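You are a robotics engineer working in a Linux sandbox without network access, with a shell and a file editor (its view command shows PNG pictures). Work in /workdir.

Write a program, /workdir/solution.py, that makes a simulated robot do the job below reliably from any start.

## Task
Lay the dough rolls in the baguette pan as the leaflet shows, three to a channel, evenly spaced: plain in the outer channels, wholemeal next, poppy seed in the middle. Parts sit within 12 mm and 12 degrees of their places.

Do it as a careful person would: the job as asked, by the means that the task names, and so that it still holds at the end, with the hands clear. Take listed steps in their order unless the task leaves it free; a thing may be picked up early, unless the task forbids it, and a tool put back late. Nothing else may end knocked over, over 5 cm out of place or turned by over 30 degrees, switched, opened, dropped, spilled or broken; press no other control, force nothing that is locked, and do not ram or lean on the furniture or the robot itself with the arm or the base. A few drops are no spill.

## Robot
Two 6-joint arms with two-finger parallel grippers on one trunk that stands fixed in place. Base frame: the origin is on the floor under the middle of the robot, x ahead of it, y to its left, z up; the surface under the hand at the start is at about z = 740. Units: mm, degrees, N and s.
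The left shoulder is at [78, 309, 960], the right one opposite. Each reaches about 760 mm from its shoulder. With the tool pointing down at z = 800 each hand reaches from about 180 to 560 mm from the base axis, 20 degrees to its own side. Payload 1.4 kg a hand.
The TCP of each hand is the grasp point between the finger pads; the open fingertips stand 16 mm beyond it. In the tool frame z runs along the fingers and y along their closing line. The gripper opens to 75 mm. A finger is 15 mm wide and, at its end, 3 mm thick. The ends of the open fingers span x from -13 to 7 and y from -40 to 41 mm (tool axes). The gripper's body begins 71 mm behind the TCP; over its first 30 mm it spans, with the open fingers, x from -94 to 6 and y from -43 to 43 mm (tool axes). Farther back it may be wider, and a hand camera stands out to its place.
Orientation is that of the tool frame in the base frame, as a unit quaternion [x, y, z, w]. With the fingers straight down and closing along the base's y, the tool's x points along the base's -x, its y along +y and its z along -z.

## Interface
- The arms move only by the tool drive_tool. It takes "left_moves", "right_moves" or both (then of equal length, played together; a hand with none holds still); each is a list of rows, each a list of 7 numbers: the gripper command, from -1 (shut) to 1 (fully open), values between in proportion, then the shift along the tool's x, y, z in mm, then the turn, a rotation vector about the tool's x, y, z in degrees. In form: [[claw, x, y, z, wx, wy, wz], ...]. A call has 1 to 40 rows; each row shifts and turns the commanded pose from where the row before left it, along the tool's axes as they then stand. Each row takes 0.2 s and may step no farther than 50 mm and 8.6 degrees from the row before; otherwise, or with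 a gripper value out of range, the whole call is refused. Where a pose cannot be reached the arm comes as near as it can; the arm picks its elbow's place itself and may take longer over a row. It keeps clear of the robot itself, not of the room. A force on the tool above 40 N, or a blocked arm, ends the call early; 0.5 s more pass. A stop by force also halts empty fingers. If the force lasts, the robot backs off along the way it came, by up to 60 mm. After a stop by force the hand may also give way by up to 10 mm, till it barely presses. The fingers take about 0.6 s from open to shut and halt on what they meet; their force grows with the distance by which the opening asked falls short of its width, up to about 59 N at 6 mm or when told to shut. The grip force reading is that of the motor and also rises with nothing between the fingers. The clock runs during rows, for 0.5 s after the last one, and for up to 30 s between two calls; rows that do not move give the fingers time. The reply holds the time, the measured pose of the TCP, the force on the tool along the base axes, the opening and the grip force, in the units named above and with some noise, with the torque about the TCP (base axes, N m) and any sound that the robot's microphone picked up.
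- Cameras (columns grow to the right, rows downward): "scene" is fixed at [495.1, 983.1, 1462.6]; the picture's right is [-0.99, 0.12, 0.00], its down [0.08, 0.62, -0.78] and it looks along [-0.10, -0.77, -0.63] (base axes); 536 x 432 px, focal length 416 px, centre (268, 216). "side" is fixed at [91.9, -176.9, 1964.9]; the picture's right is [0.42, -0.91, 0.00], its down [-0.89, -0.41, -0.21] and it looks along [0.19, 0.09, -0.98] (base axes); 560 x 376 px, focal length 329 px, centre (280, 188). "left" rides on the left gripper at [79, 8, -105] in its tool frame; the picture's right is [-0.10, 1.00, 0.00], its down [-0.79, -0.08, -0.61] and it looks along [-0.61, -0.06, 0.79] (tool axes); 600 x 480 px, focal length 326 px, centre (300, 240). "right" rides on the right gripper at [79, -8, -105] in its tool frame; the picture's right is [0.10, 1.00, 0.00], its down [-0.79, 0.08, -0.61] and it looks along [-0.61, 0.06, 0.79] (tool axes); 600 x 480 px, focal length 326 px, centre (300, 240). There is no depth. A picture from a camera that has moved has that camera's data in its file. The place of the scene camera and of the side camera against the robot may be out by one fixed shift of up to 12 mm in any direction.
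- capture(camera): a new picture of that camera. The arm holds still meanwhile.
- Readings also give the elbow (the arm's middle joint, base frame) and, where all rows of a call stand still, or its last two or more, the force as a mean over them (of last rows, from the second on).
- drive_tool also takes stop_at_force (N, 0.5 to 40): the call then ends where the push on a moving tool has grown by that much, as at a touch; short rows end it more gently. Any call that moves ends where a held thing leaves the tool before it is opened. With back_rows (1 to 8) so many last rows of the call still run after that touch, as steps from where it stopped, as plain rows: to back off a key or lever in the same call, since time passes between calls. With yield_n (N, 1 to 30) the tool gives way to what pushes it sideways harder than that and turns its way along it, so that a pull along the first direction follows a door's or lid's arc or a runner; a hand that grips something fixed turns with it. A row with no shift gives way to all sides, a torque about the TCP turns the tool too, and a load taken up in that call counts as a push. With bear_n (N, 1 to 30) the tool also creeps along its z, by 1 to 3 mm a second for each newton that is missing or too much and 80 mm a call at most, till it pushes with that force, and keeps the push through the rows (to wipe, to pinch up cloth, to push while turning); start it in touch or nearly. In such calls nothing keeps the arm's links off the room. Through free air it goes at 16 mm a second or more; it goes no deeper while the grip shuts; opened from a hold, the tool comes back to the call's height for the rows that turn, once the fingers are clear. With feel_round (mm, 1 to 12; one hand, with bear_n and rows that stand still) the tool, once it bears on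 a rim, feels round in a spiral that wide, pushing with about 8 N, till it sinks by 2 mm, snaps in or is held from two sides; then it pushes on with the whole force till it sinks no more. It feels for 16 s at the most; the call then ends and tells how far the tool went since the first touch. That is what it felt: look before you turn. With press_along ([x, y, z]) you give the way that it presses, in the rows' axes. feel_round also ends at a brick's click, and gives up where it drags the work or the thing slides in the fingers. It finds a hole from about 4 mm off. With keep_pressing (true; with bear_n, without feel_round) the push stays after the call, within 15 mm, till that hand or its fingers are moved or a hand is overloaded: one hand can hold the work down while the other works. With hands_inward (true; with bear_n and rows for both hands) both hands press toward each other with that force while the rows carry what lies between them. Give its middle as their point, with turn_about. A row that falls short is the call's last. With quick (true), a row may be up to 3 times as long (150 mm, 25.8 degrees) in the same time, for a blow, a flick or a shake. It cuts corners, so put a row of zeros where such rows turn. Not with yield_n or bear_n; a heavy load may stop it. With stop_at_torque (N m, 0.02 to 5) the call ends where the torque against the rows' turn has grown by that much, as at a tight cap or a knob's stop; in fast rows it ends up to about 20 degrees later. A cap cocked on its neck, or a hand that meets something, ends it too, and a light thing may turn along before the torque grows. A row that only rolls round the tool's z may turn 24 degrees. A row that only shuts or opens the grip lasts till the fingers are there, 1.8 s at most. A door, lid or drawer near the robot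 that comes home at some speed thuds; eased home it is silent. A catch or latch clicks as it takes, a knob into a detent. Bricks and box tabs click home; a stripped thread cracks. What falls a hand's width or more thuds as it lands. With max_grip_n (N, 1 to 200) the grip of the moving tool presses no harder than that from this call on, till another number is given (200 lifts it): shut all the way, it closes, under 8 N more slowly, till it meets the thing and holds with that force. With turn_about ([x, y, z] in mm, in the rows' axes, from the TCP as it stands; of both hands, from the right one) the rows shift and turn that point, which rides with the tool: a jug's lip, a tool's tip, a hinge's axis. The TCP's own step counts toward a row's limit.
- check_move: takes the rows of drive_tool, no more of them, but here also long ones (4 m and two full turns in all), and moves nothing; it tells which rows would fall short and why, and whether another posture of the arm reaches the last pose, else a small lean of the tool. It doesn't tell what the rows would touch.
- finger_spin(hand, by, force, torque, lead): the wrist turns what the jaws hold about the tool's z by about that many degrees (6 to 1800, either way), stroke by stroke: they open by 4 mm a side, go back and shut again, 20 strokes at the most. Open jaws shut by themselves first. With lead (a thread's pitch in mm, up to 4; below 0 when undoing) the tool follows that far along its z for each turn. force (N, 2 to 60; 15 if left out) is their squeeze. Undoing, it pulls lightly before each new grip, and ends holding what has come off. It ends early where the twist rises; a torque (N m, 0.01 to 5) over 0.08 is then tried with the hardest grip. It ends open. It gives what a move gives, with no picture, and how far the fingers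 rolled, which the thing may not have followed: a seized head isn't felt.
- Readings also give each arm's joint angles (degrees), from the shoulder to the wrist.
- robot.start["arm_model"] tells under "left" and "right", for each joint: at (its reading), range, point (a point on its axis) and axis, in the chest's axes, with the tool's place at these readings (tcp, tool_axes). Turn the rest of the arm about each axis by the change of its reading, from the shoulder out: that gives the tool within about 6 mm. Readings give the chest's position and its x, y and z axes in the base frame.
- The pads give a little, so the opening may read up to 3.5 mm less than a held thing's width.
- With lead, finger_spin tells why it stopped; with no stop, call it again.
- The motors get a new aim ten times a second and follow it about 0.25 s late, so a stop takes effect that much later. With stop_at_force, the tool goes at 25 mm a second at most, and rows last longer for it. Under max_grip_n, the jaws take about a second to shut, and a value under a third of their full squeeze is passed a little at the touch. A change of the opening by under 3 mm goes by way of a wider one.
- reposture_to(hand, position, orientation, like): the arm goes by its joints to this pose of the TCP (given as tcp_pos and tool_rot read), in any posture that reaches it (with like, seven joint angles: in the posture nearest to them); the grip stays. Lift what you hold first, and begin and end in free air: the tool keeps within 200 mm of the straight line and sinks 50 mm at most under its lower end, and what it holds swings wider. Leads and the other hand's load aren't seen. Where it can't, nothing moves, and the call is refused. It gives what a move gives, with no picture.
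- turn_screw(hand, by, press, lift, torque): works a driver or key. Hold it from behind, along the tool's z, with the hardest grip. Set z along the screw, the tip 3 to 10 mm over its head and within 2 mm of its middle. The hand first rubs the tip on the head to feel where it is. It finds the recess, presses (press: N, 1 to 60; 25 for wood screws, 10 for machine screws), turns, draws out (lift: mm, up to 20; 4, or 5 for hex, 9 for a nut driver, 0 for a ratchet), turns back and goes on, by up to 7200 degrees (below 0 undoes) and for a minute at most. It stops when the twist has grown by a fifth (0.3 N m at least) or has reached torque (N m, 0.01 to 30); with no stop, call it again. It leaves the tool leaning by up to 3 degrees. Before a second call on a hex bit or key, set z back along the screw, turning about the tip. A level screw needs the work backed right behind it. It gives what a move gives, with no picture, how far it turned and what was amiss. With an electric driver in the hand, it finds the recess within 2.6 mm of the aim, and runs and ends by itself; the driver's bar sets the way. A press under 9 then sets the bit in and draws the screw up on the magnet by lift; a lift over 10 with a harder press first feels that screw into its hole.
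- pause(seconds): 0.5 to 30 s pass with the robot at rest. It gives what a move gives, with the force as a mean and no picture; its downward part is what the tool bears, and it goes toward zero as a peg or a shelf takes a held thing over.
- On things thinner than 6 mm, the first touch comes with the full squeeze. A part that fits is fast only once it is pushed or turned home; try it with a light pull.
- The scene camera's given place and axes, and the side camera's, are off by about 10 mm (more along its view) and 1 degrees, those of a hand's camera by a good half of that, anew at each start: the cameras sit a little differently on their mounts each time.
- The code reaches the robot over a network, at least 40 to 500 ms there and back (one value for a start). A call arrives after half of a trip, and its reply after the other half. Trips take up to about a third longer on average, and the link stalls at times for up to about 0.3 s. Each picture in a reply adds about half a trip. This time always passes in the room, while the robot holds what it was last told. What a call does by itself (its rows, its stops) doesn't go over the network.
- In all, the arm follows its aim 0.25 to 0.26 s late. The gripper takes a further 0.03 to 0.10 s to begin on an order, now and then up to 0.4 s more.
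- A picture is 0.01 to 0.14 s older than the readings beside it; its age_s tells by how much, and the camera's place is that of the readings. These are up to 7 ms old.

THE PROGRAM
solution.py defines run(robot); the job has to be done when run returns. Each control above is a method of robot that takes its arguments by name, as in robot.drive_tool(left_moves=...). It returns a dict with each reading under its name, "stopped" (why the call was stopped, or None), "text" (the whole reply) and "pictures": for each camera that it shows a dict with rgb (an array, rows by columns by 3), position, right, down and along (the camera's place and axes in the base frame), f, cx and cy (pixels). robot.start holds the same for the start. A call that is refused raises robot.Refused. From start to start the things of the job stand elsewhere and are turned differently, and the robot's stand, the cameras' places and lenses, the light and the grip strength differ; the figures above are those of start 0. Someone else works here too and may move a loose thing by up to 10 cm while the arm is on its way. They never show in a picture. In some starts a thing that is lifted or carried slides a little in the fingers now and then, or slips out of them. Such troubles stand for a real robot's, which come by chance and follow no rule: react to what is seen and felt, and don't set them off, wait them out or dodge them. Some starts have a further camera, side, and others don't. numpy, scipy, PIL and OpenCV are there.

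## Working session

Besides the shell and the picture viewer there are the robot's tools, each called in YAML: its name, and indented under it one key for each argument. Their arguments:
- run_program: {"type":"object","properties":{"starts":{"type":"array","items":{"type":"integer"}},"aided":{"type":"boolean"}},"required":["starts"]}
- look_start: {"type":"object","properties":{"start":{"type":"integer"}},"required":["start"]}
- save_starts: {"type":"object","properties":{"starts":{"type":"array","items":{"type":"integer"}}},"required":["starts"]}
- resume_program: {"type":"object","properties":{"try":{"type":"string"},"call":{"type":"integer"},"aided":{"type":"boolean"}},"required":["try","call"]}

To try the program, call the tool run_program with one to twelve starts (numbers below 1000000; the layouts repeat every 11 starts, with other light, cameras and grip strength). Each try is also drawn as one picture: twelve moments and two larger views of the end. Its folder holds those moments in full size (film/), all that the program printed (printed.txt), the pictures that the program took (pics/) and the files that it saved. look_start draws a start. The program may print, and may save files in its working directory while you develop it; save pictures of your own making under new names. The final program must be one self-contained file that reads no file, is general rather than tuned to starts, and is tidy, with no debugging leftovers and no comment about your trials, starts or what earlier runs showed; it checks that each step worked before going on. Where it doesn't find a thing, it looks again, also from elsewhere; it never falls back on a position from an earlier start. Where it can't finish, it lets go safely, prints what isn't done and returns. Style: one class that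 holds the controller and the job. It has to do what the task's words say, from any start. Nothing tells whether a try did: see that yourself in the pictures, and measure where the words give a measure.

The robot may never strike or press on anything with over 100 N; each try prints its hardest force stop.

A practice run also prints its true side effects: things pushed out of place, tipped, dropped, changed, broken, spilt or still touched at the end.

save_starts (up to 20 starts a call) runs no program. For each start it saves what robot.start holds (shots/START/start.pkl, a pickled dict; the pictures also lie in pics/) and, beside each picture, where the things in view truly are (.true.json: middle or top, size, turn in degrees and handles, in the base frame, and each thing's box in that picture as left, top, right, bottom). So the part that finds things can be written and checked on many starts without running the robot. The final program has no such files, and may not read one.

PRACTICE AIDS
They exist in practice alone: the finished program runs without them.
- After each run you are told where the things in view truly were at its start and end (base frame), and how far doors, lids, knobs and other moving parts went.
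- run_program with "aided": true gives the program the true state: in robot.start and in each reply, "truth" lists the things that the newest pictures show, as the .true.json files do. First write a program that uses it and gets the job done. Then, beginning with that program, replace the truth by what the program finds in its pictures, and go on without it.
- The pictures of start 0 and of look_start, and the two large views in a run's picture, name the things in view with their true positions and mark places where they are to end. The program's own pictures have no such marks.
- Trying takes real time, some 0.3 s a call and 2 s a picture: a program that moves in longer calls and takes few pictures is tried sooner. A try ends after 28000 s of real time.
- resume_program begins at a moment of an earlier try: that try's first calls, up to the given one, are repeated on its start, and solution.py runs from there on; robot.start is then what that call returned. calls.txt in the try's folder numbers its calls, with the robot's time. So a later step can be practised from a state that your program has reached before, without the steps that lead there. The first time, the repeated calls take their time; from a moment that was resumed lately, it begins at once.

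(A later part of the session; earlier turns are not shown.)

```bash
cd /workdir && cat src/find.py src/plan.py src/c1.py
```

```text
# ---- Finding things anew.

def blur(image, sigma):
    return cv2.GaussianBlur(image, (0, 0), sigma)


def in_sight(view, points):
    """The pixels of points in the room, and which of them the hand does not hide."""
    seen = carry(np.linalg.inv(view.eye), points.reshape(-1, 3)).reshape(points.shape)
    pixels = project(view, seen)
    return pixels, (sample(view.hand_mask, pixels, outside=1) == 0) & (seen[..., Z] > 30)


def find_pan(views):
    """Where between the arms the grey pan on the warm-coloured table best matches the views; None if nowhere."""
    step = 5.0
    xs, ys = np.arange(-100, 1000, step), np.arange(-800, 800, step)
    points = grid(xs, ys, [TABLE + 20]).reshape(len(xs), len(ys), 3)
    total, count = 0.0, 1e-3
    for view in views:
        pixels, visible = in_sight(view, points)
        visible &= np.linalg.norm(points - view.eye[:3, 3], axis=-1) < 600
        warmth = warmth_of(sample(blur(view.rgb, 2), pixels))
        total, count = total + visible * np.clip((warmth - 0.1) / 0.06, -1, 1), count + visible
    warm = (total / count).astype(np.float32)
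    cells = grid(span(400, 161), span(400, 161), [0])
    best = []
    for yaw in np.arange(-24, 25, 3) * DEG:
        x, y, _ = carry(spin(Z, -yaw), cells).T
        on_pan = (np.abs(x) < PAN_HALF[X]) & (np.abs(y) < PAN_HALF[Y])
        around = (np.abs(x - 40) < PAN_HALF[X] + 40) & (np.abs(y) > LEAFLET_HALF) & (np.abs(y) < PAN_HALF[Y] + 60)
        pattern = np.where(on_pan, np.where(np.abs(y) > LEAFLET_HALF, -1.0, -0.2), around)
        match = cv2.filter2D(warm, -1, pattern.reshape(161, 161).astype(np.float32), borderType=cv2.BORDER_CONSTANT)
        i, j = np.unravel_index((match * (np.abs(ys) < SHOULDER[Y])).argmax(), match.shape)
        best.append((match[i, j] / np.abs(pattern).sum(), xs[i], ys[j], yaw))
    merit, x, y, yaw = max(best)
    return shift(x, y, TABLE) @ spin(Z, yaw) if merit > 0.35 else None


def edge_field(view):
    """For each pixel, the direction of the edge there as a doubled angle, as long as that edge is distinct."""
    light = np.log(view.rgb.mean(-1) + 20)
    speckle = np.sqrt(blur((light - blur(light, 2)) ** 2, 2))
    logs = np.log(blur(cv2.medianBlur(view.rgb, 5), 1) + 20)
    layers = np.dstack([logs.mean(-1), 2.5 * (logs[..., 0] - logs[..., 2]), logs @ np.float32([4, -8, 4]), 2 * speckle])
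    down, right = np.gradient(layers, axis=(0, 1))
    field = np.dstack([(down ** 2 - right ** 2).sum(-1), -2 * (right * down).sum(-1)])
    return blur(field, 1.5) / (blur((right ** 2 + down ** 2).sum(-1), 1.5)[..., None] + 0.025 ** 2)


def roll_guesses(view):
    """Poses at which a roll's outline would run along edges of the picture, best first."""
    places = grid(np.arange(120, 900, 6), np.arange(-750, 750, 6), [TABLE + 21])
    rays = places - view.eye[:3, 3]
    ranges = np.linalg.norm(rays, axis=1)
    places = places[in_sight(view, places[:, None])[1][:, 0] & (ranges < 480) & (-rays[:, Z] > 0.5 * ranges)]
    if not len(places):
        return np.zeros((0, 4, 4))
    field, middles = edge_field(view), carry(np.linalg.inv(view.eye), places).astype(np.float32)
    along = np.array([-80, -75, -66, -54, -38, -14, 14, 38, 54, 66, 75, 80])
    rim = np.c_[np.r_[along, along[-2::-1]], 17.3 * np.r_[girth(along), -girth(along[-2::-1])]].astype(np.float32)
    guesses = []
    for yaw in np.arange(0, 180, 6) * DEG:
        axis = (np.array([np.cos(yaw), np.sin(yaw), 0]) @ view.eye[:3, :3]).astype(np.float32)
        across = np.cross(axis, middles)
        across /= np.linalg.norm(across, axis=1, keepdims=True)
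        corners = project(view, middles[:, None] + rim[:, :1] * axis + rim[:, 1:] * across[:, None])
        pixels, (right, down) = (corners[:, 1:] + corners[:, :-1]) / 2, np.moveaxis(np.diff(corners, axis=1), -1, 0)
        visible = sample(view.hand_mask, pixels, outside=1) == 0
        edges = sample(field, pixels)
        fit = (edges[..., 0] * (right ** 2 - down ** 2) + edges[..., 1] * 2 * right * down) / (right ** 2 + down ** 2)
        merit = (fit * visible).sum(1) / (visible.sum(1) + 3) * (visible.mean(1) > 0.7)
        guesses.append(np.c_[merit, places, np.full(len(places), yaw)][merit > 0.25])
    guesses = np.concatenate(guesses)
    _, x, y, z, yaw = guesses[np.argsort(-guesses[:, 0])].T
    return shift(x, y, z) @ spin(Z, yaw)


def kind_seen(view, pose, margin=0.0):
    """The kind of roll that the picture's colours show at a pose; None if it is too hidden or within the margin."""
    pixels, visible = in_sight(view, carry(pose, grid(span(52, 53), span(6, 7), [0])).reshape(53, 7, 3))
    rings = sample(view.rgb, pixels)[visible.all(1)]
    if len(rings) < 15:
        return None
    light, colour = rings.mean(-1), np.median(rings, axis=(0, 1))
    speckle = np.median(np.abs(light[3:] - light[:-3])) / (light.mean() + 10)
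    brown = warmth_of(colour) + 0.25 * redness_of(colour) - 0.05 * np.log((colour.mean() + 1) / view.grey)
    if speckle > 0.08 - margin:
        return "poppy" if speckle > 0.08 + margin else None
    return "wholemeal" if brown > 0.068 + margin else "plain" if brown < 0.068 - margin else None


def roll_gap(pose, other):
    """About how much room there is between the rolls at two poses; negative where they overlap."""
    along = span(66, 12)
    spines = [carry(p, along[:, None] * [1, 0, 0]) for p in (pose, other)]
    reach = ROLL_WIDE * (girth(along)[:, None] + girth(along))
    return (np.linalg.norm(spines[0][..., :, None, :] - spines[1][..., None, :, :], axis=-1) - reach).min((-1, -2))


def shared_length(poses, other):
    """The share of a roll's length, at each of these poses, that is over another roll."""
    x, y, _ = np.moveaxis(carry(np.linalg.inv(other) @ poses, grid(span(66, 12), [0], [0])), -1, 0)
    return ((np.abs(y) < 14) & (np.abs(x) < 66)).mean(-1)


def lies_on(upper, lower):
    return roll_gap(upper, shift(z=15) @ lower) < min(roll_gap(upper, lower), 0) - 8


def without(things, others):
    return [thing for thing in things if not any(thing is other for other in others)]


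def whole_outline(sight):
    """Whether a roll's outline was found all round; a plain one has to fit well, as the pan's ridges look alike."""
    if sight.thing.kind == "plain" and (sight.found.mean() < 0.88 or np.abs(sight.misses).mean() > 240 / sight.range):
        return False
    ends = [sight.found[sight.points[:, X] * side > 45] for side in (1, -1)]
    least = np.interp(sight.found.mean(), [0.72, 0.82], [0.55, 0.25])
    return sight.found.mean() > 0.72 and all(end.sum() >= max(2, least * len(end)) for end in ends)


def tilt_evidence(view, sight, turn):
    """The log-likelihood of each of TILTS, from where a roll's flat side shows in its outline or does not."""
    own = sight.effects[:, 6 * sight.thing.block:][:, :5]
    normals = own[:, :3] @ pose_from([0, 0, 0, *turn[:2], 0])[:3, :3]
    reach = np.einsum("ni,tnki->tnk", normals[:, 1:], cross_sections(sight.points[:, X], TILTS)).max(-1)
    reach -= np.einsum("ni,nki->nk", normals @ spin(X, turn[2])[:3, 1:3], roll_skin(sight.points[:, X])[..., 1:]).max(-1)
    scales = np.linalg.norm(normals, axis=1)
    spread = max(2.5, 2.0 * scales.mean())
    scores = edge_scores(view, sight.thing.kind, sight.pixels, sight.normals, int(2 * spread) + 4)
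    misses, strengths = nearest_edges(scores, spread)
    noise = TILT_NOISE[sight.thing.kind]
    slack = np.c_[own * spreads(1.2, [0.5, 1.0, 0])[:5], np.hypot(0.5 * noise, 0.35 * scales),
                  0.6 * girth(sight.points[:, X]) * np.linalg.norm(normals[:, 1:], axis=1)] / noise
    misses, trust = (misses - reach) / noise, np.clip(strengths - 0.3, 0, 1) * 0.4
    left = misses / 4
    for _ in range(5):
        weighted = slack * (trust / (1 + left ** 2 / 2))[..., None]
        errors = np.linalg.solve(np.eye(7) + slack.T @ weighted, np.einsum("tni,tn->ti", weighted, misses)[..., None])
        left = misses - errors[..., 0] @ slack.T
    evidence = -(trust * np.log1p(left ** 2 / 2)).sum(1) - (errors ** 2).sum((1, 2)) / 2
    evidence = np.logaddexp(evidence - evidence.max(), -7.0)
    # Slight differences may come from the light, and would add up over many views from the same side.
    return evidence - 1.3 * np.tanh(evidence / 1.5)


def tilt_prior(middle, spread, doubt):
    """A log-belief over TILTS: near the given tilt but for some doubt."""
    near = np.exp(-0.5 * (wrapped(TILTS - middle) / spread) ** 2)
    return np.log((1 - doubt) * near / near.sum() + doubt * ANY_TILT / ANY_TILT.sum())


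def wrapped(angle, period=2 * np.pi):
    return (angle + period / 2) % period - period / 2


TILTS = np.arange(-180, 180, 4) * DEG
# How likely a roll is to stay lying at a tilt: small ones right themselves, and it rolls off its back onto a shoulder.
ANY_TILT = np.interp(np.abs(TILTS) / DEG, [12, 28, 128, 143, 158, 166], [0.1, 1, 1, 7, 1, 0.03])
# Where a roll may lie, in the pan's frame.
SPOTS = grid(np.arange(-190, 400, 30), span(555, 38), [20])
SPOTS = SPOTS[(SPOTS[:, X] < LEAFLET_FOOT) | (np.abs(SPOTS[:, Y]) > LEAFLET_HALF)]
KIND_MARGIN = 0.018
TILT_NOISE = {"plain": 0.4, "wholemeal": 0.35, "poppy": 0.9}


# ---- A height map of what stands on the table.

MAP_CORNER, MAP_STEP, MAP_SHAPE = np.array([60.0, -800.0]), 1.5, (620, 1066)


def height_at(heights, points):
    cells = np.clip(np.round((points[..., :2] - MAP_CORNER) / MAP_STEP).astype(int), 0, np.array(MAP_SHAPE) - 1)
    return heights[cells[..., X], cells[..., Y]]


def stamp(heights, pose, half, profile):
    """Raises the map to profile(x, y), given in the frame of a thing at this pose, within its half sizes."""
    corners = (carry(pose, grid(span(half[X], 2), span(half[Y], 2), [0]))[:, :2] - MAP_CORNER) / MAP_STEP
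    low, high = (np.clip(ends.astype(int), 0, MAP_SHAPE) for ends in (corners.min(0), corners.max(0) + 2))
    patch = heights[low[X]:high[X], low[Y]:high[Y]]
    cells = grid(np.arange(low[X], high[X]), np.arange(low[Y], high[Y])) * MAP_STEP + MAP_CORNER
    x, y = np.linalg.solve(pose[:2, :2], (cells - pose[:2, 3]).T)
    tops = np.where((np.abs(x) < half[X]) & (np.abs(y) < half[Y]), pose[Z, 3] + pose[Z, X] * x + profile(x, y), 0)
    np.maximum(patch, tops.reshape(patch.shape), out=patch)


def roll_top(x, y):
    square = (ROLL_WIDE * girth(x)) ** 2 - y ** 2
    return np.where(square > 0, np.sqrt(np.abs(square)), -np.inf)


def resting(heights, x, y, yaw):
    """The height and pitch at which a roll comes to lie at a place, and whether the ground there is even."""
    along, slopes = span(76, 39), span(0.3, 61)
    ground = height_at(heights, carry(shift(x, y) @ spin(Z, yaw), grid(along, [-6, 0, 6], [0]))).reshape(-1, 3)
    floor = (ground - [1, 0, 1]).max(1) + np.minimum(ROLL_HIGH * girth(along), ROLL_FLAT)
    middles = (floor - slopes[:, None] * along).max(1)
    best = (middles + np.abs(slopes)).argmin()
    return middles[best], -np.arctan(slopes[best]), np.ptp(ground[5:-5]) < 2


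# ---- Shapes and costs for planning.

HOVER, GRIP_FORCE, OPENING = 75.0, 12.0, 9.0
# How far the fingertips go below a roll's axis. Only the shallow grip lets it touch down in a channel before they do.
SHALLOW, DEEP = -1.2, 4.0
HANDY_X, HANDY_REACH, TOW, NEAREST_CHANNEL, MOST_SLIDE = 405.0, 640.0, 80.0, 212.0, 35.0
UPRIGHT_GAP, PAD_GIVE, TIP_POINTS = 30.8, 2.5, 24
PARK = np.array([55, -10, 95, 80, 0, 0]) * DEG
# Where a hand first looks from: swing, reach and height of the wrist's line, outward tilt, tool roll, finger gap.
STATIONS = [(20, 330, 1020, 8, 100, 75), (5, 310, 1030, 8, 0, 8), (-22, 400, 1000, 12, -105, 75),
            (0, 370, 1020, 12, -85, 40), (25, 400, 1000, 12, -60, 75), (15, 500, 980, 15, 10, 8)]


def station(hand, swing, reach, height, tilt, roll):
    side = SIDES[hand]
    return (shift(SHOULDER[X], side * SHOULDER[Y], height) @ spin(Z, side * swing * DEG) @ shift(reach)
            @ spin(Y, np.pi - tilt * DEG) @ spin(Z, side * roll * DEG) @ shift(TOOL[X]))


def postures(rng, count=24000):
    """Random postures with the hand camera above the table."""
    joints = rng.uniform([-65, -30, 36, 110, -45, -105], [65, 85, 140, 200, 45, 105], (count, 6)) * DEG
    joints[:, 3] -= joints[:, 1] + joints[:, 2]
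    height = forward("left", joints)[:, Z, 3]
    return joints[(joint_margin(joints) > 4 * DEG) & (height > 795) & (height < 1050)]


def gripper_points(gaps):
    """Points all over the hand at each gap, from the fingertips back: x, y, z and the room that each one needs."""
    points = []
    for z in (16, 12, 8, 3, -2, -8, -14, -20, -28, -36, -44, -52):
        front, back, thick = (np.interp(-z, -FINGER[:, 0], column) for column in FINGER.T[1:])
        for share in np.linspace(0, 1, 3 if z > -20 else 5):
            outer = thick + share * min(0, 2 - thick / 2)
            points += [[front + share * (back - front), side * out, z, side / 2]
                       for side in (1, -1) for out in ([outer, 0] if z > 10 else [outer])]
    points += [[x, side * 27, z, side / 2] for x, side, z in grid(np.linspace(-94, 6, 6), [1, -1], [-101, -57])]
    wrist = carry(spin(Z, np.arange(8) * np.pi / 4), grid([42], [0], [-140, -200, -260])).reshape(-1, 3) - [TOOL[X], 0, 0]
    fixed = np.r_[gripper_body(0), wrist, grid([66, 92], span(20, 3), [-120, -91])]
    x, y, z, follows = np.r_[points, np.c_[fixed, np.zeros(len(fixed))]].T
    needs = np.interp(-z, [-16, -8, 10, 57], [0, 0.5, 2.5, 4])
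    return np.stack(np.broadcast_arrays(x, y + np.multiply.outer(gaps, follows), z, needs), -1)


def fingertips(gaps):
    return gripper_points(gaps)[..., :TIP_POINTS, :]


def off_platform(points):
    return np.maximum(PLATFORM[0] - points, points - PLATFORM[1]).max(-1)


def guard_room(hand, joints, points):
    """How much nearer to its own body the robot would let the hand come, at these readings."""
    rooms = off_platform(carry(forward(hand, joints), points[..., :3])) - GUARD_MARGIN
    return np.where(points[..., 3] >= 0, rooms, np.inf).min(-1)


def room_above(heights, poses, points):
    """How much room the points, at each pose, have beyond what they need."""
    places = carry(poses, points[..., :3])
    return np.minimum(places[..., Z] - height_at(heights, places) - points[..., 3], off_platform(places) - 3).min(-1)


def slant_cost(poses):
    """The cost of a tool that leans across the roll or is pitched along it."""
    lean, pitch = (np.arcsin(np.clip(poses[..., Z, axis], -1, 1)) / DEG for axis in (Y, X))
    return np.where(poses[..., Z, Z] < -0.45, (lean / 16) ** 2 + (pitch / 22) ** 2, np.inf)


def stretch_cost(joints):
    """The cost of an arm so straight that it wavers."""
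    return 30 * ramp(joints[..., ELBOW], STEADY_ELBOW + DEG, JOINT_LOW[ELBOW])


def strain_cost(joints):
    margin = joint_margin(joints) / DEG
    return np.where(margin > 2.0, 6 / np.maximum(margin, 1) + stretch_cost(joints), np.inf)


def chances(belief):
    weights = np.exp(belief - belief.max())
    return weights / weights.sum()


def chance_near(belief, tilt, within):
    return chances(belief)[np.abs(wrapped(TILTS - tilt)) <= within].sum()


def righting_cost(belief, turns):
    """How much work a roll will still be after it is laid down turned by these angles about its axis."""
    tilts = np.abs(wrapped(np.add.outer(turns, TILTS))) / DEG
    return (12 * ramp(tilts, 6, 24) + tilts / 4) @ chances(belief)


def facing_cost(belief, turns, spots):
    """For each spot and turn, the cost of a flat side that is left facing the robot.

    A roll has to be seen and taken from the side opposite its flat one to be set upright."""
    tilts = wrapped(np.add.outer(turns, TILTS))
    facing = ramp(-np.multiply.outer(spots[:, X, Y], np.sign(tilts)), 0, 0.8)
    return 40 * (facing * ramp(np.abs(tilts), 35 * DEG, 60 * DEG)) @ chances(belief)


def settled(belief, turn, lean):
    """The belief about a roll's tilt after it has been turned by an angle and let go by fingers with this lean."""
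    tilts = wrapped(TILTS + turn)
    rights_itself = chances(belief) * (1 - ramp(np.abs(tilts), 12 * DEG, 30 * DEG))
    spread = np.exp(-0.5 * (wrapped(TILTS[:, None] - tilts) / (18 * DEG)) ** 2) * ANY_TILT.clip(0.2, 2)[:, None]
    upright = np.exp(tilt_prior(0, DEG, 0.02))
    after = rights_itself.sum() * upright + (spread / spread.sum(0)) @ (chances(belief) - rights_itself)
    # The flat side is easily taken for one on the opposite side, so a roll that has been turned gets a second look.
    after = after + 0.2 * (abs(wrapped(turn)) > 22 * DEG) * np.roll(after, len(TILTS) // 2)
    return np.log(after + (0.002 + 0.3 * ramp(lean, 0.45, 0.75)) * ANY_TILT / ANY_TILT.sum())


def telling_sides(belief):
    """How much a roll's likely tilts differ in outline when it is seen from each of TILTS, counted from above."""
    reach = (cross_sections(np.zeros(1), TILTS)[:, 0] @ [np.cos(TILTS), np.sin(TILTS)]).max(1).T
    doubt = (reach - (reach @ chances(belief))[:, None]) ** 2 @ chances(belief)
    return np.sqrt(doubt + np.roll(doubt, len(TILTS) // 2))


def spreads(mm, degrees):
    return np.r_[np.broadcast_to(mm, 3), np.broadcast_to(degrees, 3) * DEG]


def joint_loads(joints):
    """The pull of gravity on each joint, about 1 with the arm stretched out level."""
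    _, shoulder, elbow, wrist, yaw, roll = np.moveaxis(joints, -1, 0)
    hand = np.sin(shoulder + elbow + wrist) * np.cos(yaw)
    fore = 0.7 * np.sin(shoulder + elbow - 0.24) + 0.3 * hand
    return np.stack([0 * yaw, 0.5 * np.sin(shoulder) + 0.5 * fore, fore, hand, np.sin(yaw), 0 * roll], -1)


def joint_play(joints):
    """How far friction holds each joint behind its aim."""
    return JOINT_PLAY + LOADED_PLAY * np.abs(joint_loads(joints))


def joint_errors(joints, errors):
    return errors[..., OFFSET, :] + errors[..., FLEX, :] * joint_loads(joints) + errors[..., DRIFT, :]


def foot_error(hand, errors):
    shoulder = SHOULDER * [1, SIDES[hand], 1]
    return shift(*shoulder) @ pose_from(errors[..., FOOT, :]) @ shift(*-shoulder)


def true_tool(hand, joints, errors):
    return foot_error(hand, errors) @ forward(hand, joints + joint_errors(joints, errors))


# An arm's errors: its joints' offsets, their flex under load, what changes with posture, how the whole arm
# stands, and how the camera sits on its mount.
OFFSET, FLEX, DRIFT, FOOT, MOUNT = range(5)
ARM_MEANS = np.array([[0] * 6, [0, 0.65, 0.6, 0.85, -0.7, 0], [0] * 6, [0, 0, 0, 0, -0.8, 0], [0] * 6]) * DEG
ARM_SPREADS = np.array([np.array([0.8, 1.6, 1.2, 2.1, 2.1, 2.4]) * DEG, np.array([0.01, 0.9, 0.7, 0.5, 0.3, 0.01]) * DEG,
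                        np.array([0.22, 0.2, 0.28, 0.3, 0.24, 0.28]) * DEG, spreads([11, 3, 2], [0.2, 0.9, 0.25]),
                        spreads(5.0, 0.5)])
# A perturbation of each of them in turn, after a first row of none.
NUDGES = np.eye(ARM_SPREADS.size + 1)[:, 1:].reshape(-1, *ARM_SPREADS.shape) * 1e-4
RIGHTING_TRIES, MOST_TRIES, MOST_LOOKS, MOST_SEARCHES, MOST_STEPS = 10, 14, 5, 40, 260
EDGE_NOISE = {"pan": 2.0, "board": 2.5, "fingers": 4.0, "poppy": 1.8, "plain": 1.2, "wholemeal": 1.2}


class Baker:
    """Both arms' controller, and the job of filling the pan."""

    def __init__(self, robot):
        self.robot = robot
        self.reply = robot.start
        self.rng = np.random.default_rng(0)
        self.mean, self.cov, self.free_blocks = np.zeros((0, 6)), np.zeros((0, 0)), []
        self.pan, self.leaflet, self.boards, self.rolls = None, None, {}, []
        self.lost, self.unseen, self.searches, self.last_view = [], np.ones(len(SPOTS)), 0, None
        self.arms = {}
        for hand in SIDES:
            joints = read_joints(hand, robot.start)
            self.arms[hand] = SimpleNamespace(
                aim=joints, heading=np.zeros(6), gap=75.0, held=None, seen_at=joints,
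                mount=np.linalg.inv(read_pose(hand, robot.start)) @ view_of(robot.start["pictures"][hand]).eye,
                blocks=list(map(self.new_block, ARM_MEANS, ARM_SPREADS)))
            self.arms[hand].fingers = SimpleNamespace(kind="fingers", block=self.arms[hand].blocks[MOUNT])
            self.trust_readings(hand)
            self.arms[hand].open_view = self.view_from(hand, robot.start["pictures"][hand])

    # ---- What is known: one joint Gaussian over the arms' errors and the poses of all things, six numbers a block.

    def new_block(self, values, spread):
        if not self.free_blocks:
            self.free_blocks.append(len(self.mean))
            self.mean, self.cov = np.pad(self.mean, ((0, 1), (0, 0))), np.pad(self.cov, (0, 6))
        block = self.free_blocks.pop()
        self.set_block(block, values, spread)
        return block

    def set_block(self, block, values, spread):
        index = np.arange(6) + 6 * block
        self.mean[block] = values
        self.cov[index], self.cov[:, index] = 0, 0
        self.cov[index, index] = np.asarray(spread) ** 2

    def new_thing(self, kind, values, spread, **more):
        return SimpleNamespace(kind=kind, pieces=pieces_of(kind), block=self.new_block(values, spread), **more)

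    def forget(self, thing):
        self.rolls = without(self.rolls, [thing])
        self.free_blocks.append(thing.block)

    def spread_of(self, thing):
        return np.sqrt(np.diag(self.cov)).reshape(-1, 6)[thing.block]

    def pose_of(self, thing):
        return pose_from(self.mean[thing.block])

    def level_pose(self, roll):
        return pose_from(self.mean[roll.block] * [1, 1, 1, 1, 1, 0])

    def observe(self, rows, values, spread):
        """Takes in that these linear functions of the state have about these values."""
        gain = self.cov @ rows.T @ np.linalg.inv(rows @ self.cov @ rows.T + np.diag(np.square(spread)))
        self.mean = self.mean + (gain @ (values - rows @ self.mean.ravel())).reshape(-1, 6)
        self.cov = self.cov - gain @ rows @ self.cov

    def entries(self, block, entries=range(6)):
        return np.eye(self.mean.size)[6 * block + np.array(entries)]

    def trust_readings(self, hand):
        """Takes in that the tool's position reads right on average over the table."""
        blocks = self.arms[hand].blocks
        joints = inverse(hand, station(hand, *grid([-35, 0, 35], [250, 450]).T, 850, 0, 0))
        misses = (true_tool(hand, joints, self.mean[blocks] + NUDGES[:, None]) - forward(hand, joints))[..., :3, 3].mean(1)
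        rows = (misses[1:] - misses[0]).T / 1e-4 @ np.concatenate([self.entries(block) for block in blocks])
        self.observe(rows, rows @ self.mean.ravel() - misses[0], [1.5] * 3)

    def tool(self, hand, joints=None):
        """Where the tool truly is, now or at other readings of the joints."""
        joints = read_joints(hand, self.reply) if joints is None else joints
        return true_tool(hand, joints, self.mean[self.arms[hand].blocks])

    def joints_for(self, hand, pose):
        """What the joints have to read for the tool to be truly at a pose."""
        errors = self.mean[self.arms[hand].blocks]
        joints = inverse(hand, np.linalg.inv(foot_error(hand, errors)) @ pose)
        return joints - joint_errors(joints - joint_errors(joints, errors), errors)

    def drift(self, hand, joints):
        """Forgets the part of the joints' errors that changes from posture to posture."""
        arm = self.arms[hand]
        moved = np.abs(joints - arm.seen_at)
        keep = np.exp(-moved / (20 * DEG) - moved.max() / (90 * DEG) - 0.03)
        index = np.arange(6) + 6 * arm.blocks[DRIFT]
        self.mean[arm.blocks[DRIFT]] *= keep
        self.cov[index] *= keep[:, None]
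        self.cov[:, index] *= keep
        self.cov[index, index] += ARM_SPREADS[DRIFT] ** 2 * (1 - keep ** 2)
        arm.seen_at = joints

    def heights(self, rolls=()):
        """The height map of the table with the pan, the leaflet behind it, the boards and these rolls."""
        heights, pan = np.full(MAP_SHAPE, TABLE, np.float32), self.pose_of(self.pan)
        stamp(heights, pan, PAN_HALF, lambda x, y: pan_guard(x))
        stamp(heights, self.leaflet @ shift(150), (150, LEAFLET_HALF),
              lambda x, y: np.minimum((x + 150) * LEAFLET_SLOPE, LEAFLET_TOP))
        for board in self.boards.values():
            stamp(heights, self.pose_of(board), BOARD_HALF, lambda x, y: BOARD_TOP)
        for roll in rolls:
            stamp(heights, self.level_pose(roll), (ROLL_HALF, ROLL_WIDE), roll_top)
        return heights
```

```bash
cd /workdir && cat src/c2.py src/c3.py
```

```text
    # ---- Measuring outlines in a hand camera's picture.

    def view_from(self, hand, picture):
        arm, view = self.arms[hand], view_of(picture)
        view.hand, view.joints, view.gap = hand, read_joints(hand, self.reply), self.reply[hand + "_finger_gap"]
        view.blocks, view.measured = list(arm.blocks), []
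        view.fingers, view.finger_pieces = arm.fingers, finger_pieces(view.gap)
        view.hand_mask = np.zeros(view.rgb.shape[:2], np.uint8)
        cover(view, np.linalg.inv(arm.mount), [gripper_body(view.gap), *view.finger_pieces], view.hand_mask)
        grey = np.median(view.rgb[view.hand_mask > 0], axis=0) + 15
        view.rgb, view.grey = view.rgb * np.clip(grey.mean() / grey, 0.88, 1.12).astype(np.float32), grey.mean()
        view.hand_mask = cv2.dilate(view.hand_mask, np.ones((15, 15)))
        view.free = cv2.distanceTransform(np.pad(1 - view.hand_mask, 1), cv2.DIST_L2, 3)[1:-1, 1:-1]
        self.last_view = view
        return view

    def things(self):
        return [thing for thing in (self.pan, *self.boards.values(), *self.rolls) if thing]

    def lying(self, but=None):
        return without(self.rolls, [but] + [arm.held for arm in self.arms.values()])

    def sight(self, view, wanted):
        """For the things wanted, the visible stretches of their outlines and how they move with the estimate."""
        arm = self.arms[view.hand]
        errors = self.mean[view.blocks] + NUDGES
        from_tool = np.linalg.inv(arm.mount @ pose_from(errors[:, MOUNT]))
        from_room = from_tool @ np.linalg.inv(true_tool(view.hand, view.joints, errors))
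        view.eye = np.linalg.inv(from_room[0])
        hidden = np.zeros(view.rgb.shape[:2], np.uint8)
        cover(view, from_tool[0], [gripper_body(view.gap)], hidden)
        layers = {"fingers": 0, "platform": 2e3, "pan": 3e3, "board": 4e3}
        platform = SimpleNamespace(kind="platform", block=0)

        def distance(thing):
            middle = self.mean[thing.block, :3]
            return layers.get(thing.kind, 1 if thing is arm.held else
                              np.linalg.norm(middle - view.eye[:3, 3]) - 3 * np.clip(middle[Z] - TABLE - 27, 0, 25))

        things = sorted([view.fingers, platform, *without(self.things(), wanted), *without(wanted, [view.fingers])],
                        key=distance)
        sights, last = [], max(map(distance, wanted))
        for thing in things:
            if distance(thing) > last or thing.kind in KINDS and distance(thing) > 650:
                continue
            if thing is platform:
                cover(view, from_room[0], [grid(PLATFORM[:, X], span(PLATFORM[1, Y]), PLATFORM[:, Z])], hidden)
                continue
            columns, poses = np.add.outer(6 * np.array(view.blocks), np.arange(6)).ravel(), from_tool
            pieces = view.finger_pieces if thing is view.fingers else thing.pieces
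            if thing is not view.fingers:
                own = pose_from(self.mean[thing.block] + NUDGES[:7, 0])
                frames = from_tool if thing is arm.held else from_room
                poses = np.r_[frames @ own[0], frames[0] @ own[1:]]
                columns = np.r_[columns, 6 * thing.block + np.arange(6)]
            if without([thing], wanted):
                cover(view, poses[0], pieces, hidden)
                continue
            points, pixels, normals, free = outline(view, poses[0], pieces, hidden, 2.0 + (thing.kind in layers))
            free &= np.linalg.norm(carry(poses[0], points), axis=1) < (700 if thing.kind in layers else 560)
            if thing.kind in KINDS and thing is not arm.held and self.pan:
                to_pan = np.linalg.inv(self.pose_of(self.pan))
                free &= ~behind_pan(carry(to_pan @ own[0], points), (to_pan @ view.eye)[:3, 3])
                free &= ~behind_leaflet(self.leaflet, carry(own[0], points), view.eye[:3, 3])
            if free.sum() < 4:
                continue
            across = (project(view, carry(poses, points[free])) * normals[free, 2]).sum(-1)
            effects = np.zeros((free.sum(), self.mean.size))
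            effects[:, columns] = (across[1:] - across[0]).T / 1e-4
            sights.append(SimpleNamespace(thing=thing, points=points[free], pixels=pixels[free], normals=normals[free],
                                          effects=effects, share=free.mean(), range=np.linalg.norm(poses[0, :3, 3])))
        return sights

    def align(self, view, things, searches=()):
        """Updates the estimate by the outlines of things, after a wide search for each group in `searches`."""
        prior, root = self.mean.copy(), np.linalg.cholesky(self.cov)
        error, known = np.zeros(len(root)), np.eye(len(root))
        for group in searches:
            sights = self.sight(view, group) if group else []
            if not sights:
                continue
            doubt = np.linalg.inv(np.linalg.cholesky(known)).T
            effects = np.concatenate([s.effects for s in sights]) @ root
            reach = int(np.clip(3.5 * np.sqrt(((effects @ doubt) ** 2).sum(1).mean()), 6, 70))
            scores = np.concatenate([edge_scores(view, s.thing.kind, s.pixels, s.normals, reach) for s in sights])
            error += doubt @ likeliest_shift(scores, effects @ doubt, self.rng)
            known += effects.T @ effects / len(effects) / 2.0 ** 2
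            self.mean = prior + (root @ error).reshape(-1, 6)
        for spread in (4.0, 2.5, 2.0, 1.5) if searches else (2.5, 2.0, 1.5):
            sights = self.sight(view, things) if things else []
            if not sights:
                self.mean = prior
                return []
            for s in sights:
                scores = edge_scores(view, s.thing.kind, s.pixels, s.normals, int(2 * spread) + 4)
                s.misses, s.strengths = nearest_edges(scores, spread)
            effects = np.concatenate([s.effects for s in sights]) @ root
            misses = np.concatenate([s.misses for s in sights])
            trust = np.concatenate([np.clip(s.strengths - 0.3, 0, 1) / EDGE_NOISE[s.thing.kind] ** 2 for s in sights])
            aims, left = misses + effects @ error, misses
            for _ in range(3):
                weights = trust / (1 + (left / (spread / 2)) ** 2) ** 2
                known = np.eye(len(root)) + effects.T @ (effects * weights[:, None])
                error = np.linalg.solve(known, effects.T @ (weights * aims))
                left = aims - effects @ error
            self.mean = prior + (root @ error).reshape(-1, 6)
        self.cov = root @ np.linalg.solve(known, root.T)
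        self.cov = (self.cov + self.cov.T) / 2
        for s, part in zip(sights, np.split(left, np.cumsum([len(s.misses) for s in sights]))):
            s.misses = part
            s.found = (np.abs(part) < max(1.5, 300 / s.range)) & (s.strengths > 0.45)
        return sights

    def measure(self, view):
        """Aligns all that a view has not been used for yet, and checks that the rolls are where they were."""
        things = without([view.fingers, *self.things()], view.measured)
        alone = [thing for thing in things if thing is view.fingers or thing is self.arms[view.hand].held]
        searches = [] if view.measured else [[thing] for thing in alone] + [without(things, alone)]
        sights = self.align(view, things, searches)
        view.measured += things
        for sight in sights:
            if not without([sight.thing], self.lying()) and len(sight.found) >= 18 and sight.range < 450:
                self.review(view, sight)
        return sights

    def fit_roll(self, view, roll, may_turn=True):
        """Fits a roll to a view; if its outline is only partly found, also as slim as it looks lying on its side."""
        start, fits = (self.mean, self.cov), []
        _, y, z, _ = np.linalg.inv(self.level_pose(roll)) @ view.eye[:, 3]
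        for tilt, handicap in ((self.mean[roll.block, TILT], 0), (np.arctan2(-y, z) + np.pi / 2, 0.08)):
            self.mean, self.cov = (values.copy() for values in start)
            self.mean[roll.block, TILT] = tilt
            self.shift_onto_edges([view], roll, spreads([5, 5, 2.5], [4, 3.5, 0]), 20)
            sight = next(iter(self.align(view, [roll])), None)
            fits.append((sight.found.mean() - handicap if sight else 0, sight, self.mean, self.cov))
            if not (may_turn and 0.4 < fits[-1][0] < 0.85):
                break
        _, sight, self.mean, self.cov = max(fits, key=lambda fit: fit[0])
        return sight

    def review(self, view, sight):
        """Fits a roll anew if its outline was not found; doubts it if that fails, and drops it in a good view.

        Outlines show less well in the pan, so a roll that was laid there is given up less soon."""
        roll, found = sight.thing, sight.found.mean()
        upright = roll.belief is not None and self.ready(roll)
        laid = upright and self.in_pan(roll)
        if found < 0.75:
            mean, cov = self.mean.copy(), self.cov.copy()
            self.loosen(roll, spreads([8, 8, 3], [5, 4, 0]))
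            anew = self.fit_roll(view, roll, may_turn=not laid)
            if anew and anew.share > 0.55 and anew.found.mean() > max(0.8, found + 0.2):
                found = anew.found.mean()
                if roll.belief is not None and abs(self.mean[roll.block, TILT] - mean[roll.block, TILT]) > DEG:
                    roll.belief = np.maximum(roll.belief, roll.belief.max() - 3)
            else:
                self.mean, self.cov = mean, cov
        absent = found < 0.3 or kind_seen(view, self.pose_of(roll), KIND_MARGIN) not in (None, roll.kind)
        roll.doubted = absent or found < (0.4 if roll.kind == "poppy" else 0.55)
        good_view = sight.share > 0.75 and sight.range < 330
        roll.strikes = (roll.strikes + good_view) * roll.doubted
        if good_view and roll.strikes >= (3 if laid and not absent else 1):
            self.lose(roll, self.mean[roll.block, :3].copy(), upright)

    def drop_doubles(self):
        """Drops a roll that has turned out to be in the very place of one that was known before."""
        rolls = self.lying()
        for index, roll in enumerate(rolls):
            if any(roll_gap(self.pose_of(roll), self.pose_of(other)) < -20 for other in rolls[:index]):
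                self.lose(roll, self.mean[roll.block, :3].copy(), False)

    def lose(self, roll, point, upright):
        """Drops a roll that is not where it was thought to be, to be looked for round a point."""
        roll.last_at, roll.last_yaw, roll.was_upright = point, self.mean[roll.block, YAW], upright
        self.forget(roll)
        if self.pan and roll.belief is not None:
            self.lost.append(roll)
            self.suspect(point)

    def suspect(self, point):
        """Notes that a missing roll may well lie near a point."""
        distances = np.linalg.norm((self.spots() - point)[:, :2], axis=1)
        self.unseen = np.maximum(self.unseen, 0.1) + 5 * np.exp(-0.5 * (distances / 90) ** 2)

    def recognise(self, roll):
        """Takes a newly found roll for the nearest one of its kind that was lost."""
        def distance(old):
            return np.linalg.norm(old.last_at - self.mean[roll.block, :3]) if old.kind == roll.kind else np.inf

        old = min(self.lost, key=distance, default=None)
        if old and distance(old) < 140:
            self.lost = without(self.lost, [old])
            roll.tries, roll.looks, roll.was_upright = old.tries, old.looks * (distance(old) < 25), old.was_upright
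            roll.restings, roll.slips = old.restings, old.slips
            turn = wrapped(self.mean[roll.block, YAW] - old.last_yaw)
            if distance(old) < 7 and abs(wrapped(turn, np.pi)) < 6 * DEG:
                roll.old_belief = np.roll(old.belief[::-1], 1) if abs(turn) > np.pi / 2 else old.belief

    def discover(self, view):
        """Adds the rolls that a view shows and that are not known yet; a dropped one may lie on top of others."""
        def apart(poses, roll):
            return poses[shared_length(poses, self.pose_of(roll)) < (0.4 if piled else 0.05)]

        piled = any(old.tries for old in self.lost) or self.searches > MOST_SEARCHES / 3
        guesses, heights = roll_guesses(view)[:5000], self.pan and self.heights(self.lying() if piled else ())
        for roll in self.lying():
            guesses = apart(guesses, roll)
        for _ in range(12):
            if not len(guesses):
                break
            guess, kind = guesses[0], kind_seen(view, guesses[0])
            guesses = guesses[np.abs(guesses - guess)[:, :2].dot([60, 0, 0, 1]).max(1) > 9]
            if kind is None:
                continue
            values = values_of(guess)
            if self.pan:
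                z, values[PITCH], _ = resting(heights, *values[[X, Y, YAW]])
                ray = view.eye[:3, 3] - values[:3]
                values[:3] += ray * (z - values[Z]) / ray[Z]
            roll = self.new_thing(kind, values, spreads([50, 50, 6], [20, 5, 0.01]),
                                  tries=0, slips=0, restings=0, looks=0, strikes=0,
                                  belief=None, old_belief=None, doubted=False, was_upright=False)
            state = self.mean.copy(), self.cov.copy()
            sight = self.fit_roll(view, roll)
            if sight and whole_outline(sight) and kind_seen(view, self.pose_of(roll)) == kind and all(
                    roll_gap(self.pose_of(roll), self.pose_of(other)) > -9 for other in self.lying()):
                roll.doubted = sight.found.mean() < 0.85 or not kind_seen(view, self.pose_of(roll), KIND_MARGIN)
                self.recognise(roll)
                self.rolls.append(roll)
                view.measured.append(roll)
                guesses = apart(guesses, roll)
            else:
                self.mean, self.cov = state
                self.forget(roll)

    def in_pan(self, roll):
        return over_pan((np.linalg.inv(self.pose_of(self.pan)) @ self.pose_of(roll))[:3, 3])

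    def rest_of(self, roll):
        return resting(self.heights(self.lying(but=roll)), *self.mean[roll.block, [X, Y, YAW]])

    def judge_tilts(self, view, undisturbed=False):
        """Lets new rolls rest on what is under them, and weighs how each roll in a view is turned about its axis."""
        for roll in self.lying():
            if roll.belief is None:
                z, pitch, even = self.rest_of(roll)
                laid = even and (roll.was_upright or undisturbed and z > TABLE + ROLL_FLAT + 3)
                roll.belief = tilt_prior(0, DEG, 0.03 if laid else 0.75 if even else 0.9)
                if roll.old_belief is not None:
                    roll.belief = np.log(0.7 * chances(roll.old_belief) + 0.3 * chances(roll.belief))
                self.observe(self.entries(roll.block, [Z, PITCH]), [z + (not laid), pitch],
                             [0.6, 0.6 * DEG] if laid else [1.3, 2 * DEG] if even else [3, 4 * DEG])
        on_flat = [roll for roll in self.lying() if not self.in_pan(roll)]
        for s in self.sight(view, on_flat) if on_flat else []:
            if s.share > 0.5 and s.range < 400 and not s.thing.doubted:
                s.thing.belief = s.thing.belief + tilt_evidence(view, s, self.mean[s.thing.block, YAW:])
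        for roll in self.lying():
            if roll.tries >= RIGHTING_TRIES:
                roll.belief = tilt_prior(0, DEG, 0.01)
            self.mean[roll.block, TILT] = TILTS[roll.belief.argmax()]

    def shift_onto_edges(self, views, thing, spread, reach):
        """Moves one thing, by about this spread, to where its outline best fits these views.

        Returns how distinct the edges there are that fix its distance from the robot."""
        sights = [(view, s) for view in views for s in self.sight(view, [thing])]
        if not sights:
            return 0.0
        scores = np.concatenate([edge_scores(view, thing.kind, s.pixels, s.normals, reach) for view, s in sights])
        effects = np.concatenate([s.effects[:, 6 * thing.block:][:, :6] for _, s in sights])
        step = spread * likeliest_shift(scores, effects * spread, self.rng)
        self.mean[thing.block] += step
        nearness = np.exp(-0.5 * ((np.arange(-reach, reach + 1) - (effects @ step)[:, None]) / 3) ** 2)
        telling = effects[:, X] ** 2 / ((effects[:, :2] ** 2).sum(1) + 1e-9) + 1e-6
        return np.average((scores * nearness).max(1), weights=telling)

    def find_outline(self, views, kind, start):
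        """Finds the pan or a board near a pose, trying several distances from the robot."""
        thing, fits = self.new_thing(kind, values_of(start), spreads([50, 50, 0.1], [10, 0.01, 0.01])), []
        self.shift_onto_edges(views, thing, spreads([25, 25, 0], [3, 0, 0]), 70)
        rough = self.mean[thing.block].copy()
        for x in start[X, 3] - 10 + span(42, 7):
            self.mean[thing.block] = np.r_[x, rough[1:]]
            self.shift_onto_edges(views, thing, spreads([6, 6, 0], [0.8, 0, 0]), 18)
            fit = self.shift_onto_edges(views, thing, spreads([2.5, 2.5, 0], [0.3, 0, 0]), 10)
            fits.append((fit, self.mean[thing.block].copy()))
        self.mean[thing.block] = max(fits, key=lambda option: option[0])[1]
        return thing

    def map_table(self, views):
        """Builds the picture of the table anew from views of both hands; False if they do not agree on the pan."""
        for thing in self.things():
            self.forget(thing)
        self.pan, self.boards = None, {}
        for view in views:
            view.blocks[DRIFT] = self.new_block(np.zeros(6), ARM_SPREADS[DRIFT])
        pans = [self.map_side([view for view in views if view.hand == hand]) for hand in SIDES]
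        agreed = all(pans) and np.abs(step_between(*map(self.pose_of, pans))).max() < 45
        if agreed:
            left, right = (self.entries(pan.block, [X, Y, YAW]) for pan in pans)
            self.observe(left - right, 0, [0.3, 0.3, 0.03 * DEG])
            self.leaflet = self.pose_of(self.pan) @ shift(LEAFLET_FOOT)
            self.forget(pans[0])
            for roll in self.rolls:
                roll.doubted |= self.in_pan(roll)
            for view in views:
                self.judge_tilts(view, undisturbed=True)
        else:
            self.pan = None
        self.free_blocks += [view.blocks[DRIFT] for view in views]
        return agreed

    def map_side(self, views):
        """Finds the rolls, the board and the pan in one hand's views; returns the pan, or None."""
        self.pan, hand = None, views[0].hand
        self.find_mount(views)
        for view in views:
            self.measure(view)
            self.discover(view)
        place = find_pan(views)
        if place is not None:
            self.pan = self.find_outline(views, "pan", place)
            beside = shift(*np.array(BOARD_BESIDE_PAN) * [1, SIDES[hand]])
            self.boards[hand] = self.find_outline(views, "board", self.pose_of(self.pan) @ beside)
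            self.leaflet = self.pose_of(self.pan) @ shift(LEAFLET_FOOT)
            for view in views:
                self.measure(view)
            self.start_over(views, [self.pan, self.boards[hand]])
        return self.pan

    def find_mount(self, views):
        """Finds how a hand's camera sits on its mount, from where the fingers show in all its views."""
        fingers = views[0].fingers
        self.mean[fingers.block] = 0
        for scale, reach in ((1.0, 40), (0.4, 14), (0.15, 6)):
            self.shift_onto_edges(views, fingers, ARM_SPREADS[MOUNT] * scale, reach)
        self.set_block(fingers.block, self.mean[fingers.block], spreads(1.3, 0.5))

    def start_over(self, views, things):
        """Aligns one hand's views once more, so that a wrong first match in one of them does not stay."""
        for view in views:
            view.measured = []
            for part in (OFFSET, FLEX, DRIFT, FOOT):
                self.set_block(view.blocks[part], self.mean[view.blocks[part]] * (part != DRIFT), ARM_SPREADS[part])
        self.trust_readings(views[0].hand)
        for thing in things:
            self.set_block(thing.block, self.mean[thing.block], spreads([12, 12, 0.1], [2, 0.01, 0.01]))
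        for roll in self.rolls:
            if self.nearer_hand(self.pose_of(roll)) == views[0].hand:
                x, y, _, yaw, _, _ = self.mean[roll.block]
                z, pitch, _ = resting(self.heights(), x, y, yaw)
                self.set_block(roll.block, [x, y, z, yaw, pitch, 0], spreads([10, 10, 3], [3, 4, 0.01]))
        for view in views:
            self.measure(view)

    # ---- Moving.

    def send(self, hand, rows):
        """Plays rows; False if they were cut short."""
        for first in range(0, len(rows), 40):
            self.reply = self.robot.drive_tool(**{hand + "_moves": rows[first:first + 40]}, max_grip_n=GRIP_FORCE)
            halted = SIDES if self.reply["stopped"] else [hand] * ("out of reach" in self.reply["text"])
            for name in halted:
                self.stay(name)
            if halted:
                return False
        return True

    def stay(self, hand):
        """Makes the arm's present pose its aim, which is not known after rows that were cut short."""
        self.arms[hand].aim = read_joints(hand, self.reply)
        position, orientation, like = (list(self.reply[f"{hand}_{name}"])
                                       for name in ("tcp_pos", "tool_rot", "joint angles"))
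        with suppress(self.robot.Refused):
            self.reply = self.robot.reposture_to(hand=hand, position=position, orientation=orientation, like=like)

    def drive(self, hand, goals, stride=45.0, rest=2):
        """Moves through these readings of the joints, aiming each joint ahead by what its friction holds it back."""
        arm, now = self.arms[hand], read_joints(hand, self.reply)
        path, lead = [arm.aim], arm.aim - now
        for goal in goals:
            way, play = goal - now, joint_play(goal)
            goes_on = (lead * np.sign(way) > 0.6 * play) & (np.abs(lead) < 1.5 * play) & (np.abs(way).max() < 15 * DEG)
            stays = (np.abs(way) < 0.06 * DEG) & (np.abs(lead) < 1.5 * play)
            lead = np.where(goes_on | stays, lead, play * np.sign(way) * (0.8 + 0.2 * ramp(np.abs(way), 0, DEG)))
            path.append(goal + lead)
            now, arm.heading = goal, np.where(stays, arm.heading, np.sign(way))
        return self.aim_along(hand, path, stride, rest)

    def aim_along(self, hand, path, stride, rest=2):
        claw, self.arms[hand].aim = self.arms[hand].gap / 37.5 - 1, path[-1]
        rest += 6 * (np.array(path)[:, ELBOW].min() < STEADY_ELBOW)
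        return self.send(hand, rows_along(hand, path, claw, stride) + [[claw, 0, 0, 0, 0, 0, 0]] * rest)

    def set_gap(self, hand, gap):
        self.arms[hand].gap = gap
        self.send(hand, [[gap / 37.5 - 1, 0, 0, 0, 0, 0, 0]] * 2)
        return self.reply[hand + "_finger_gap"]

    def line(self, hand, pose, stride=20.0):
        """Moves the tool straight to a pose."""
        start = self.tool(hand)
        count = int(np.linalg.norm(pose[:3, 3] - start[:3, 3]) / 20) + 1
        goals = self.joints_for(hand, np.array([blend(start, pose, (i + 1) / count) for i in range(count)]))
        return joint_margin(goals).min() > 0 and self.drive(hand, goals, stride)

    def miss(self, hand, pose):
        return np.linalg.norm(self.tool(hand)[:3, 3] - pose[:3, 3])

    def trim(self, hand, pose):
        """Makes up for a small miss. The elbow, being inexact, stays; other joints turn back only for a real gain."""
        arm, now = self.arms[hand], read_joints(hand, self.reply)
        effects = (self.tool(hand, now + DEG * np.eye(6)) - self.tool(hand))[:, :3, 3].T
        miss, options = (pose - self.tool(hand))[:3, 3], []
        for swing, shoulder, wrist in product((0, 1), repeat=3):
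            used = effects * [swing, shoulder, 0, wrist, 0, 0]
            step = np.linalg.solve(used.T @ used + 0.6 * np.eye(6), used.T @ miss)
            slack = 1.6 * joint_play(now) / DEG * np.sign(step) * (step * arm.heading < 0)
            cost = np.sum((miss - used @ step) ** 2) + 0.6 * step @ step + np.sum((0.08 * effects * slack) ** 2)
            options.append((cost, step + slack))
        step = min(options, key=lambda option: option[0])[1]
        arm.heading = np.where(step, np.sign(step), arm.heading)
        return self.aim_along(hand, [arm.aim, arm.aim + step * DEG], 10)

    def ease_to(self, hand, pose, slide=0.0, short=7.0):
        """Comes down to a pose along the fingers; whether it got there, or at most so much short of it.

        With a slide, the fingers touch down so far above the pose and stay pressing lightly."""
        end = shift(z=slide) @ pose
        if not (self.line(hand, pose @ shift(z=-9 - slide), 14) and self.line(hand, shift(z=-3 * (slide > 1)) @ pose, 8)):
            return False
        if slide > 1:
            end[Z, 3] = min(end[Z, 3], self.tool(hand)[Z, 3])
        for _ in range(3):
            if 1.6 + slide / 2 < self.miss(hand, end) < 16 and not self.trim(hand, end):
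                return False
        return self.miss(hand, end) < 9 and step_between(end, self.tool(hand))[Z] > -short

    def back_off(self, hand):
        """Draws the hand back along its fingers, or straight up where that is out of reach."""
        tool = self.tool(hand)
        for pose in (tool @ shift(z=-HOVER), shift(z=HOVER) @ tool, tool @ shift(z=-HOVER / 2)):
            if joint_margin(self.joints_for(hand, pose)) > 0:
                return self.line(hand, pose)
        return False

    def obstacles(self, rolls, width=3):
        return cv2.dilate(self.heights(rolls), np.ones((width, width)))

    def room(self, hand, joints, points, heights):
        """The room that the hand has at these readings, both truly and as the robot's own guard sees it."""
        return np.minimum(room_above(heights, self.tool(hand, joints), points), guard_room(hand, joints, points))

    def hand_points(self, hand):
        arm = self.arms[hand]
        points = gripper_points(max(arm.gap, self.reply[hand + "_finger_gap"]))
        if arm.held:
            skin = carry(self.pose_of(arm.held), roll_skin(span(78, 9))[:, ::8].reshape(-1, 3))
            points = np.r_[points, np.c_[skin, np.full(len(skin), -0.1)]]
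        return points

    def travel(self, hand, goal):
        """Goes to a posture by the lowest way that is clear of everything, with the other arm parked."""
        for other in without(SIDES, [hand]):
            self.park(other)
        return self.swing_to(hand, goal)

    def park(self, hand):
        goal = PARK * [SIDES[hand], 1, 1, 1, 1, 1]
        if np.abs(read_joints(hand, self.reply) - goal).max() > 8 * DEG:
            self.swing_to(hand, goal)

    def swing_to(self, hand, goal):
        now, stride = read_joints(hand, self.reply), 35 if self.arms[hand].held else 48
        if joint_margin(goal) < 0:
            return False
        if self.pan is None:
            return self.drive(hand, [goal], stride)
        heights = self.obstacles(self.lying(), 9)
        points, best = self.hand_points(hand), (-np.inf, None)
        wanted = min(18, self.room(hand, np.array([now, goal]), points, heights).min() - 1)
        middle = inverse(hand, station(hand, 10, 330, 1010, 8, 0))
        ways = [[]] + [[end + share * (middle - end) * [0, 1, 1, 1, 1, 0] for end in (now, goal)]
                       for share in (0.2, 0.4, 0.7, 1.0)]
        for way in ways + [[middle], [ways[-1][0], middle, ways[-1][1]]]:
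            path = [now, *way, goal]
            joints = np.concatenate([np.linspace(a, b, 14) for a, b in zip(path, path[1:])])
            room = self.room(hand, joints, points, heights).min()
            best = max(best, (room, path[1:]), key=lambda option: option[0])
            if room >= wanted:
                break
        return self.drive(hand, best[1], stride, rest=3)
```

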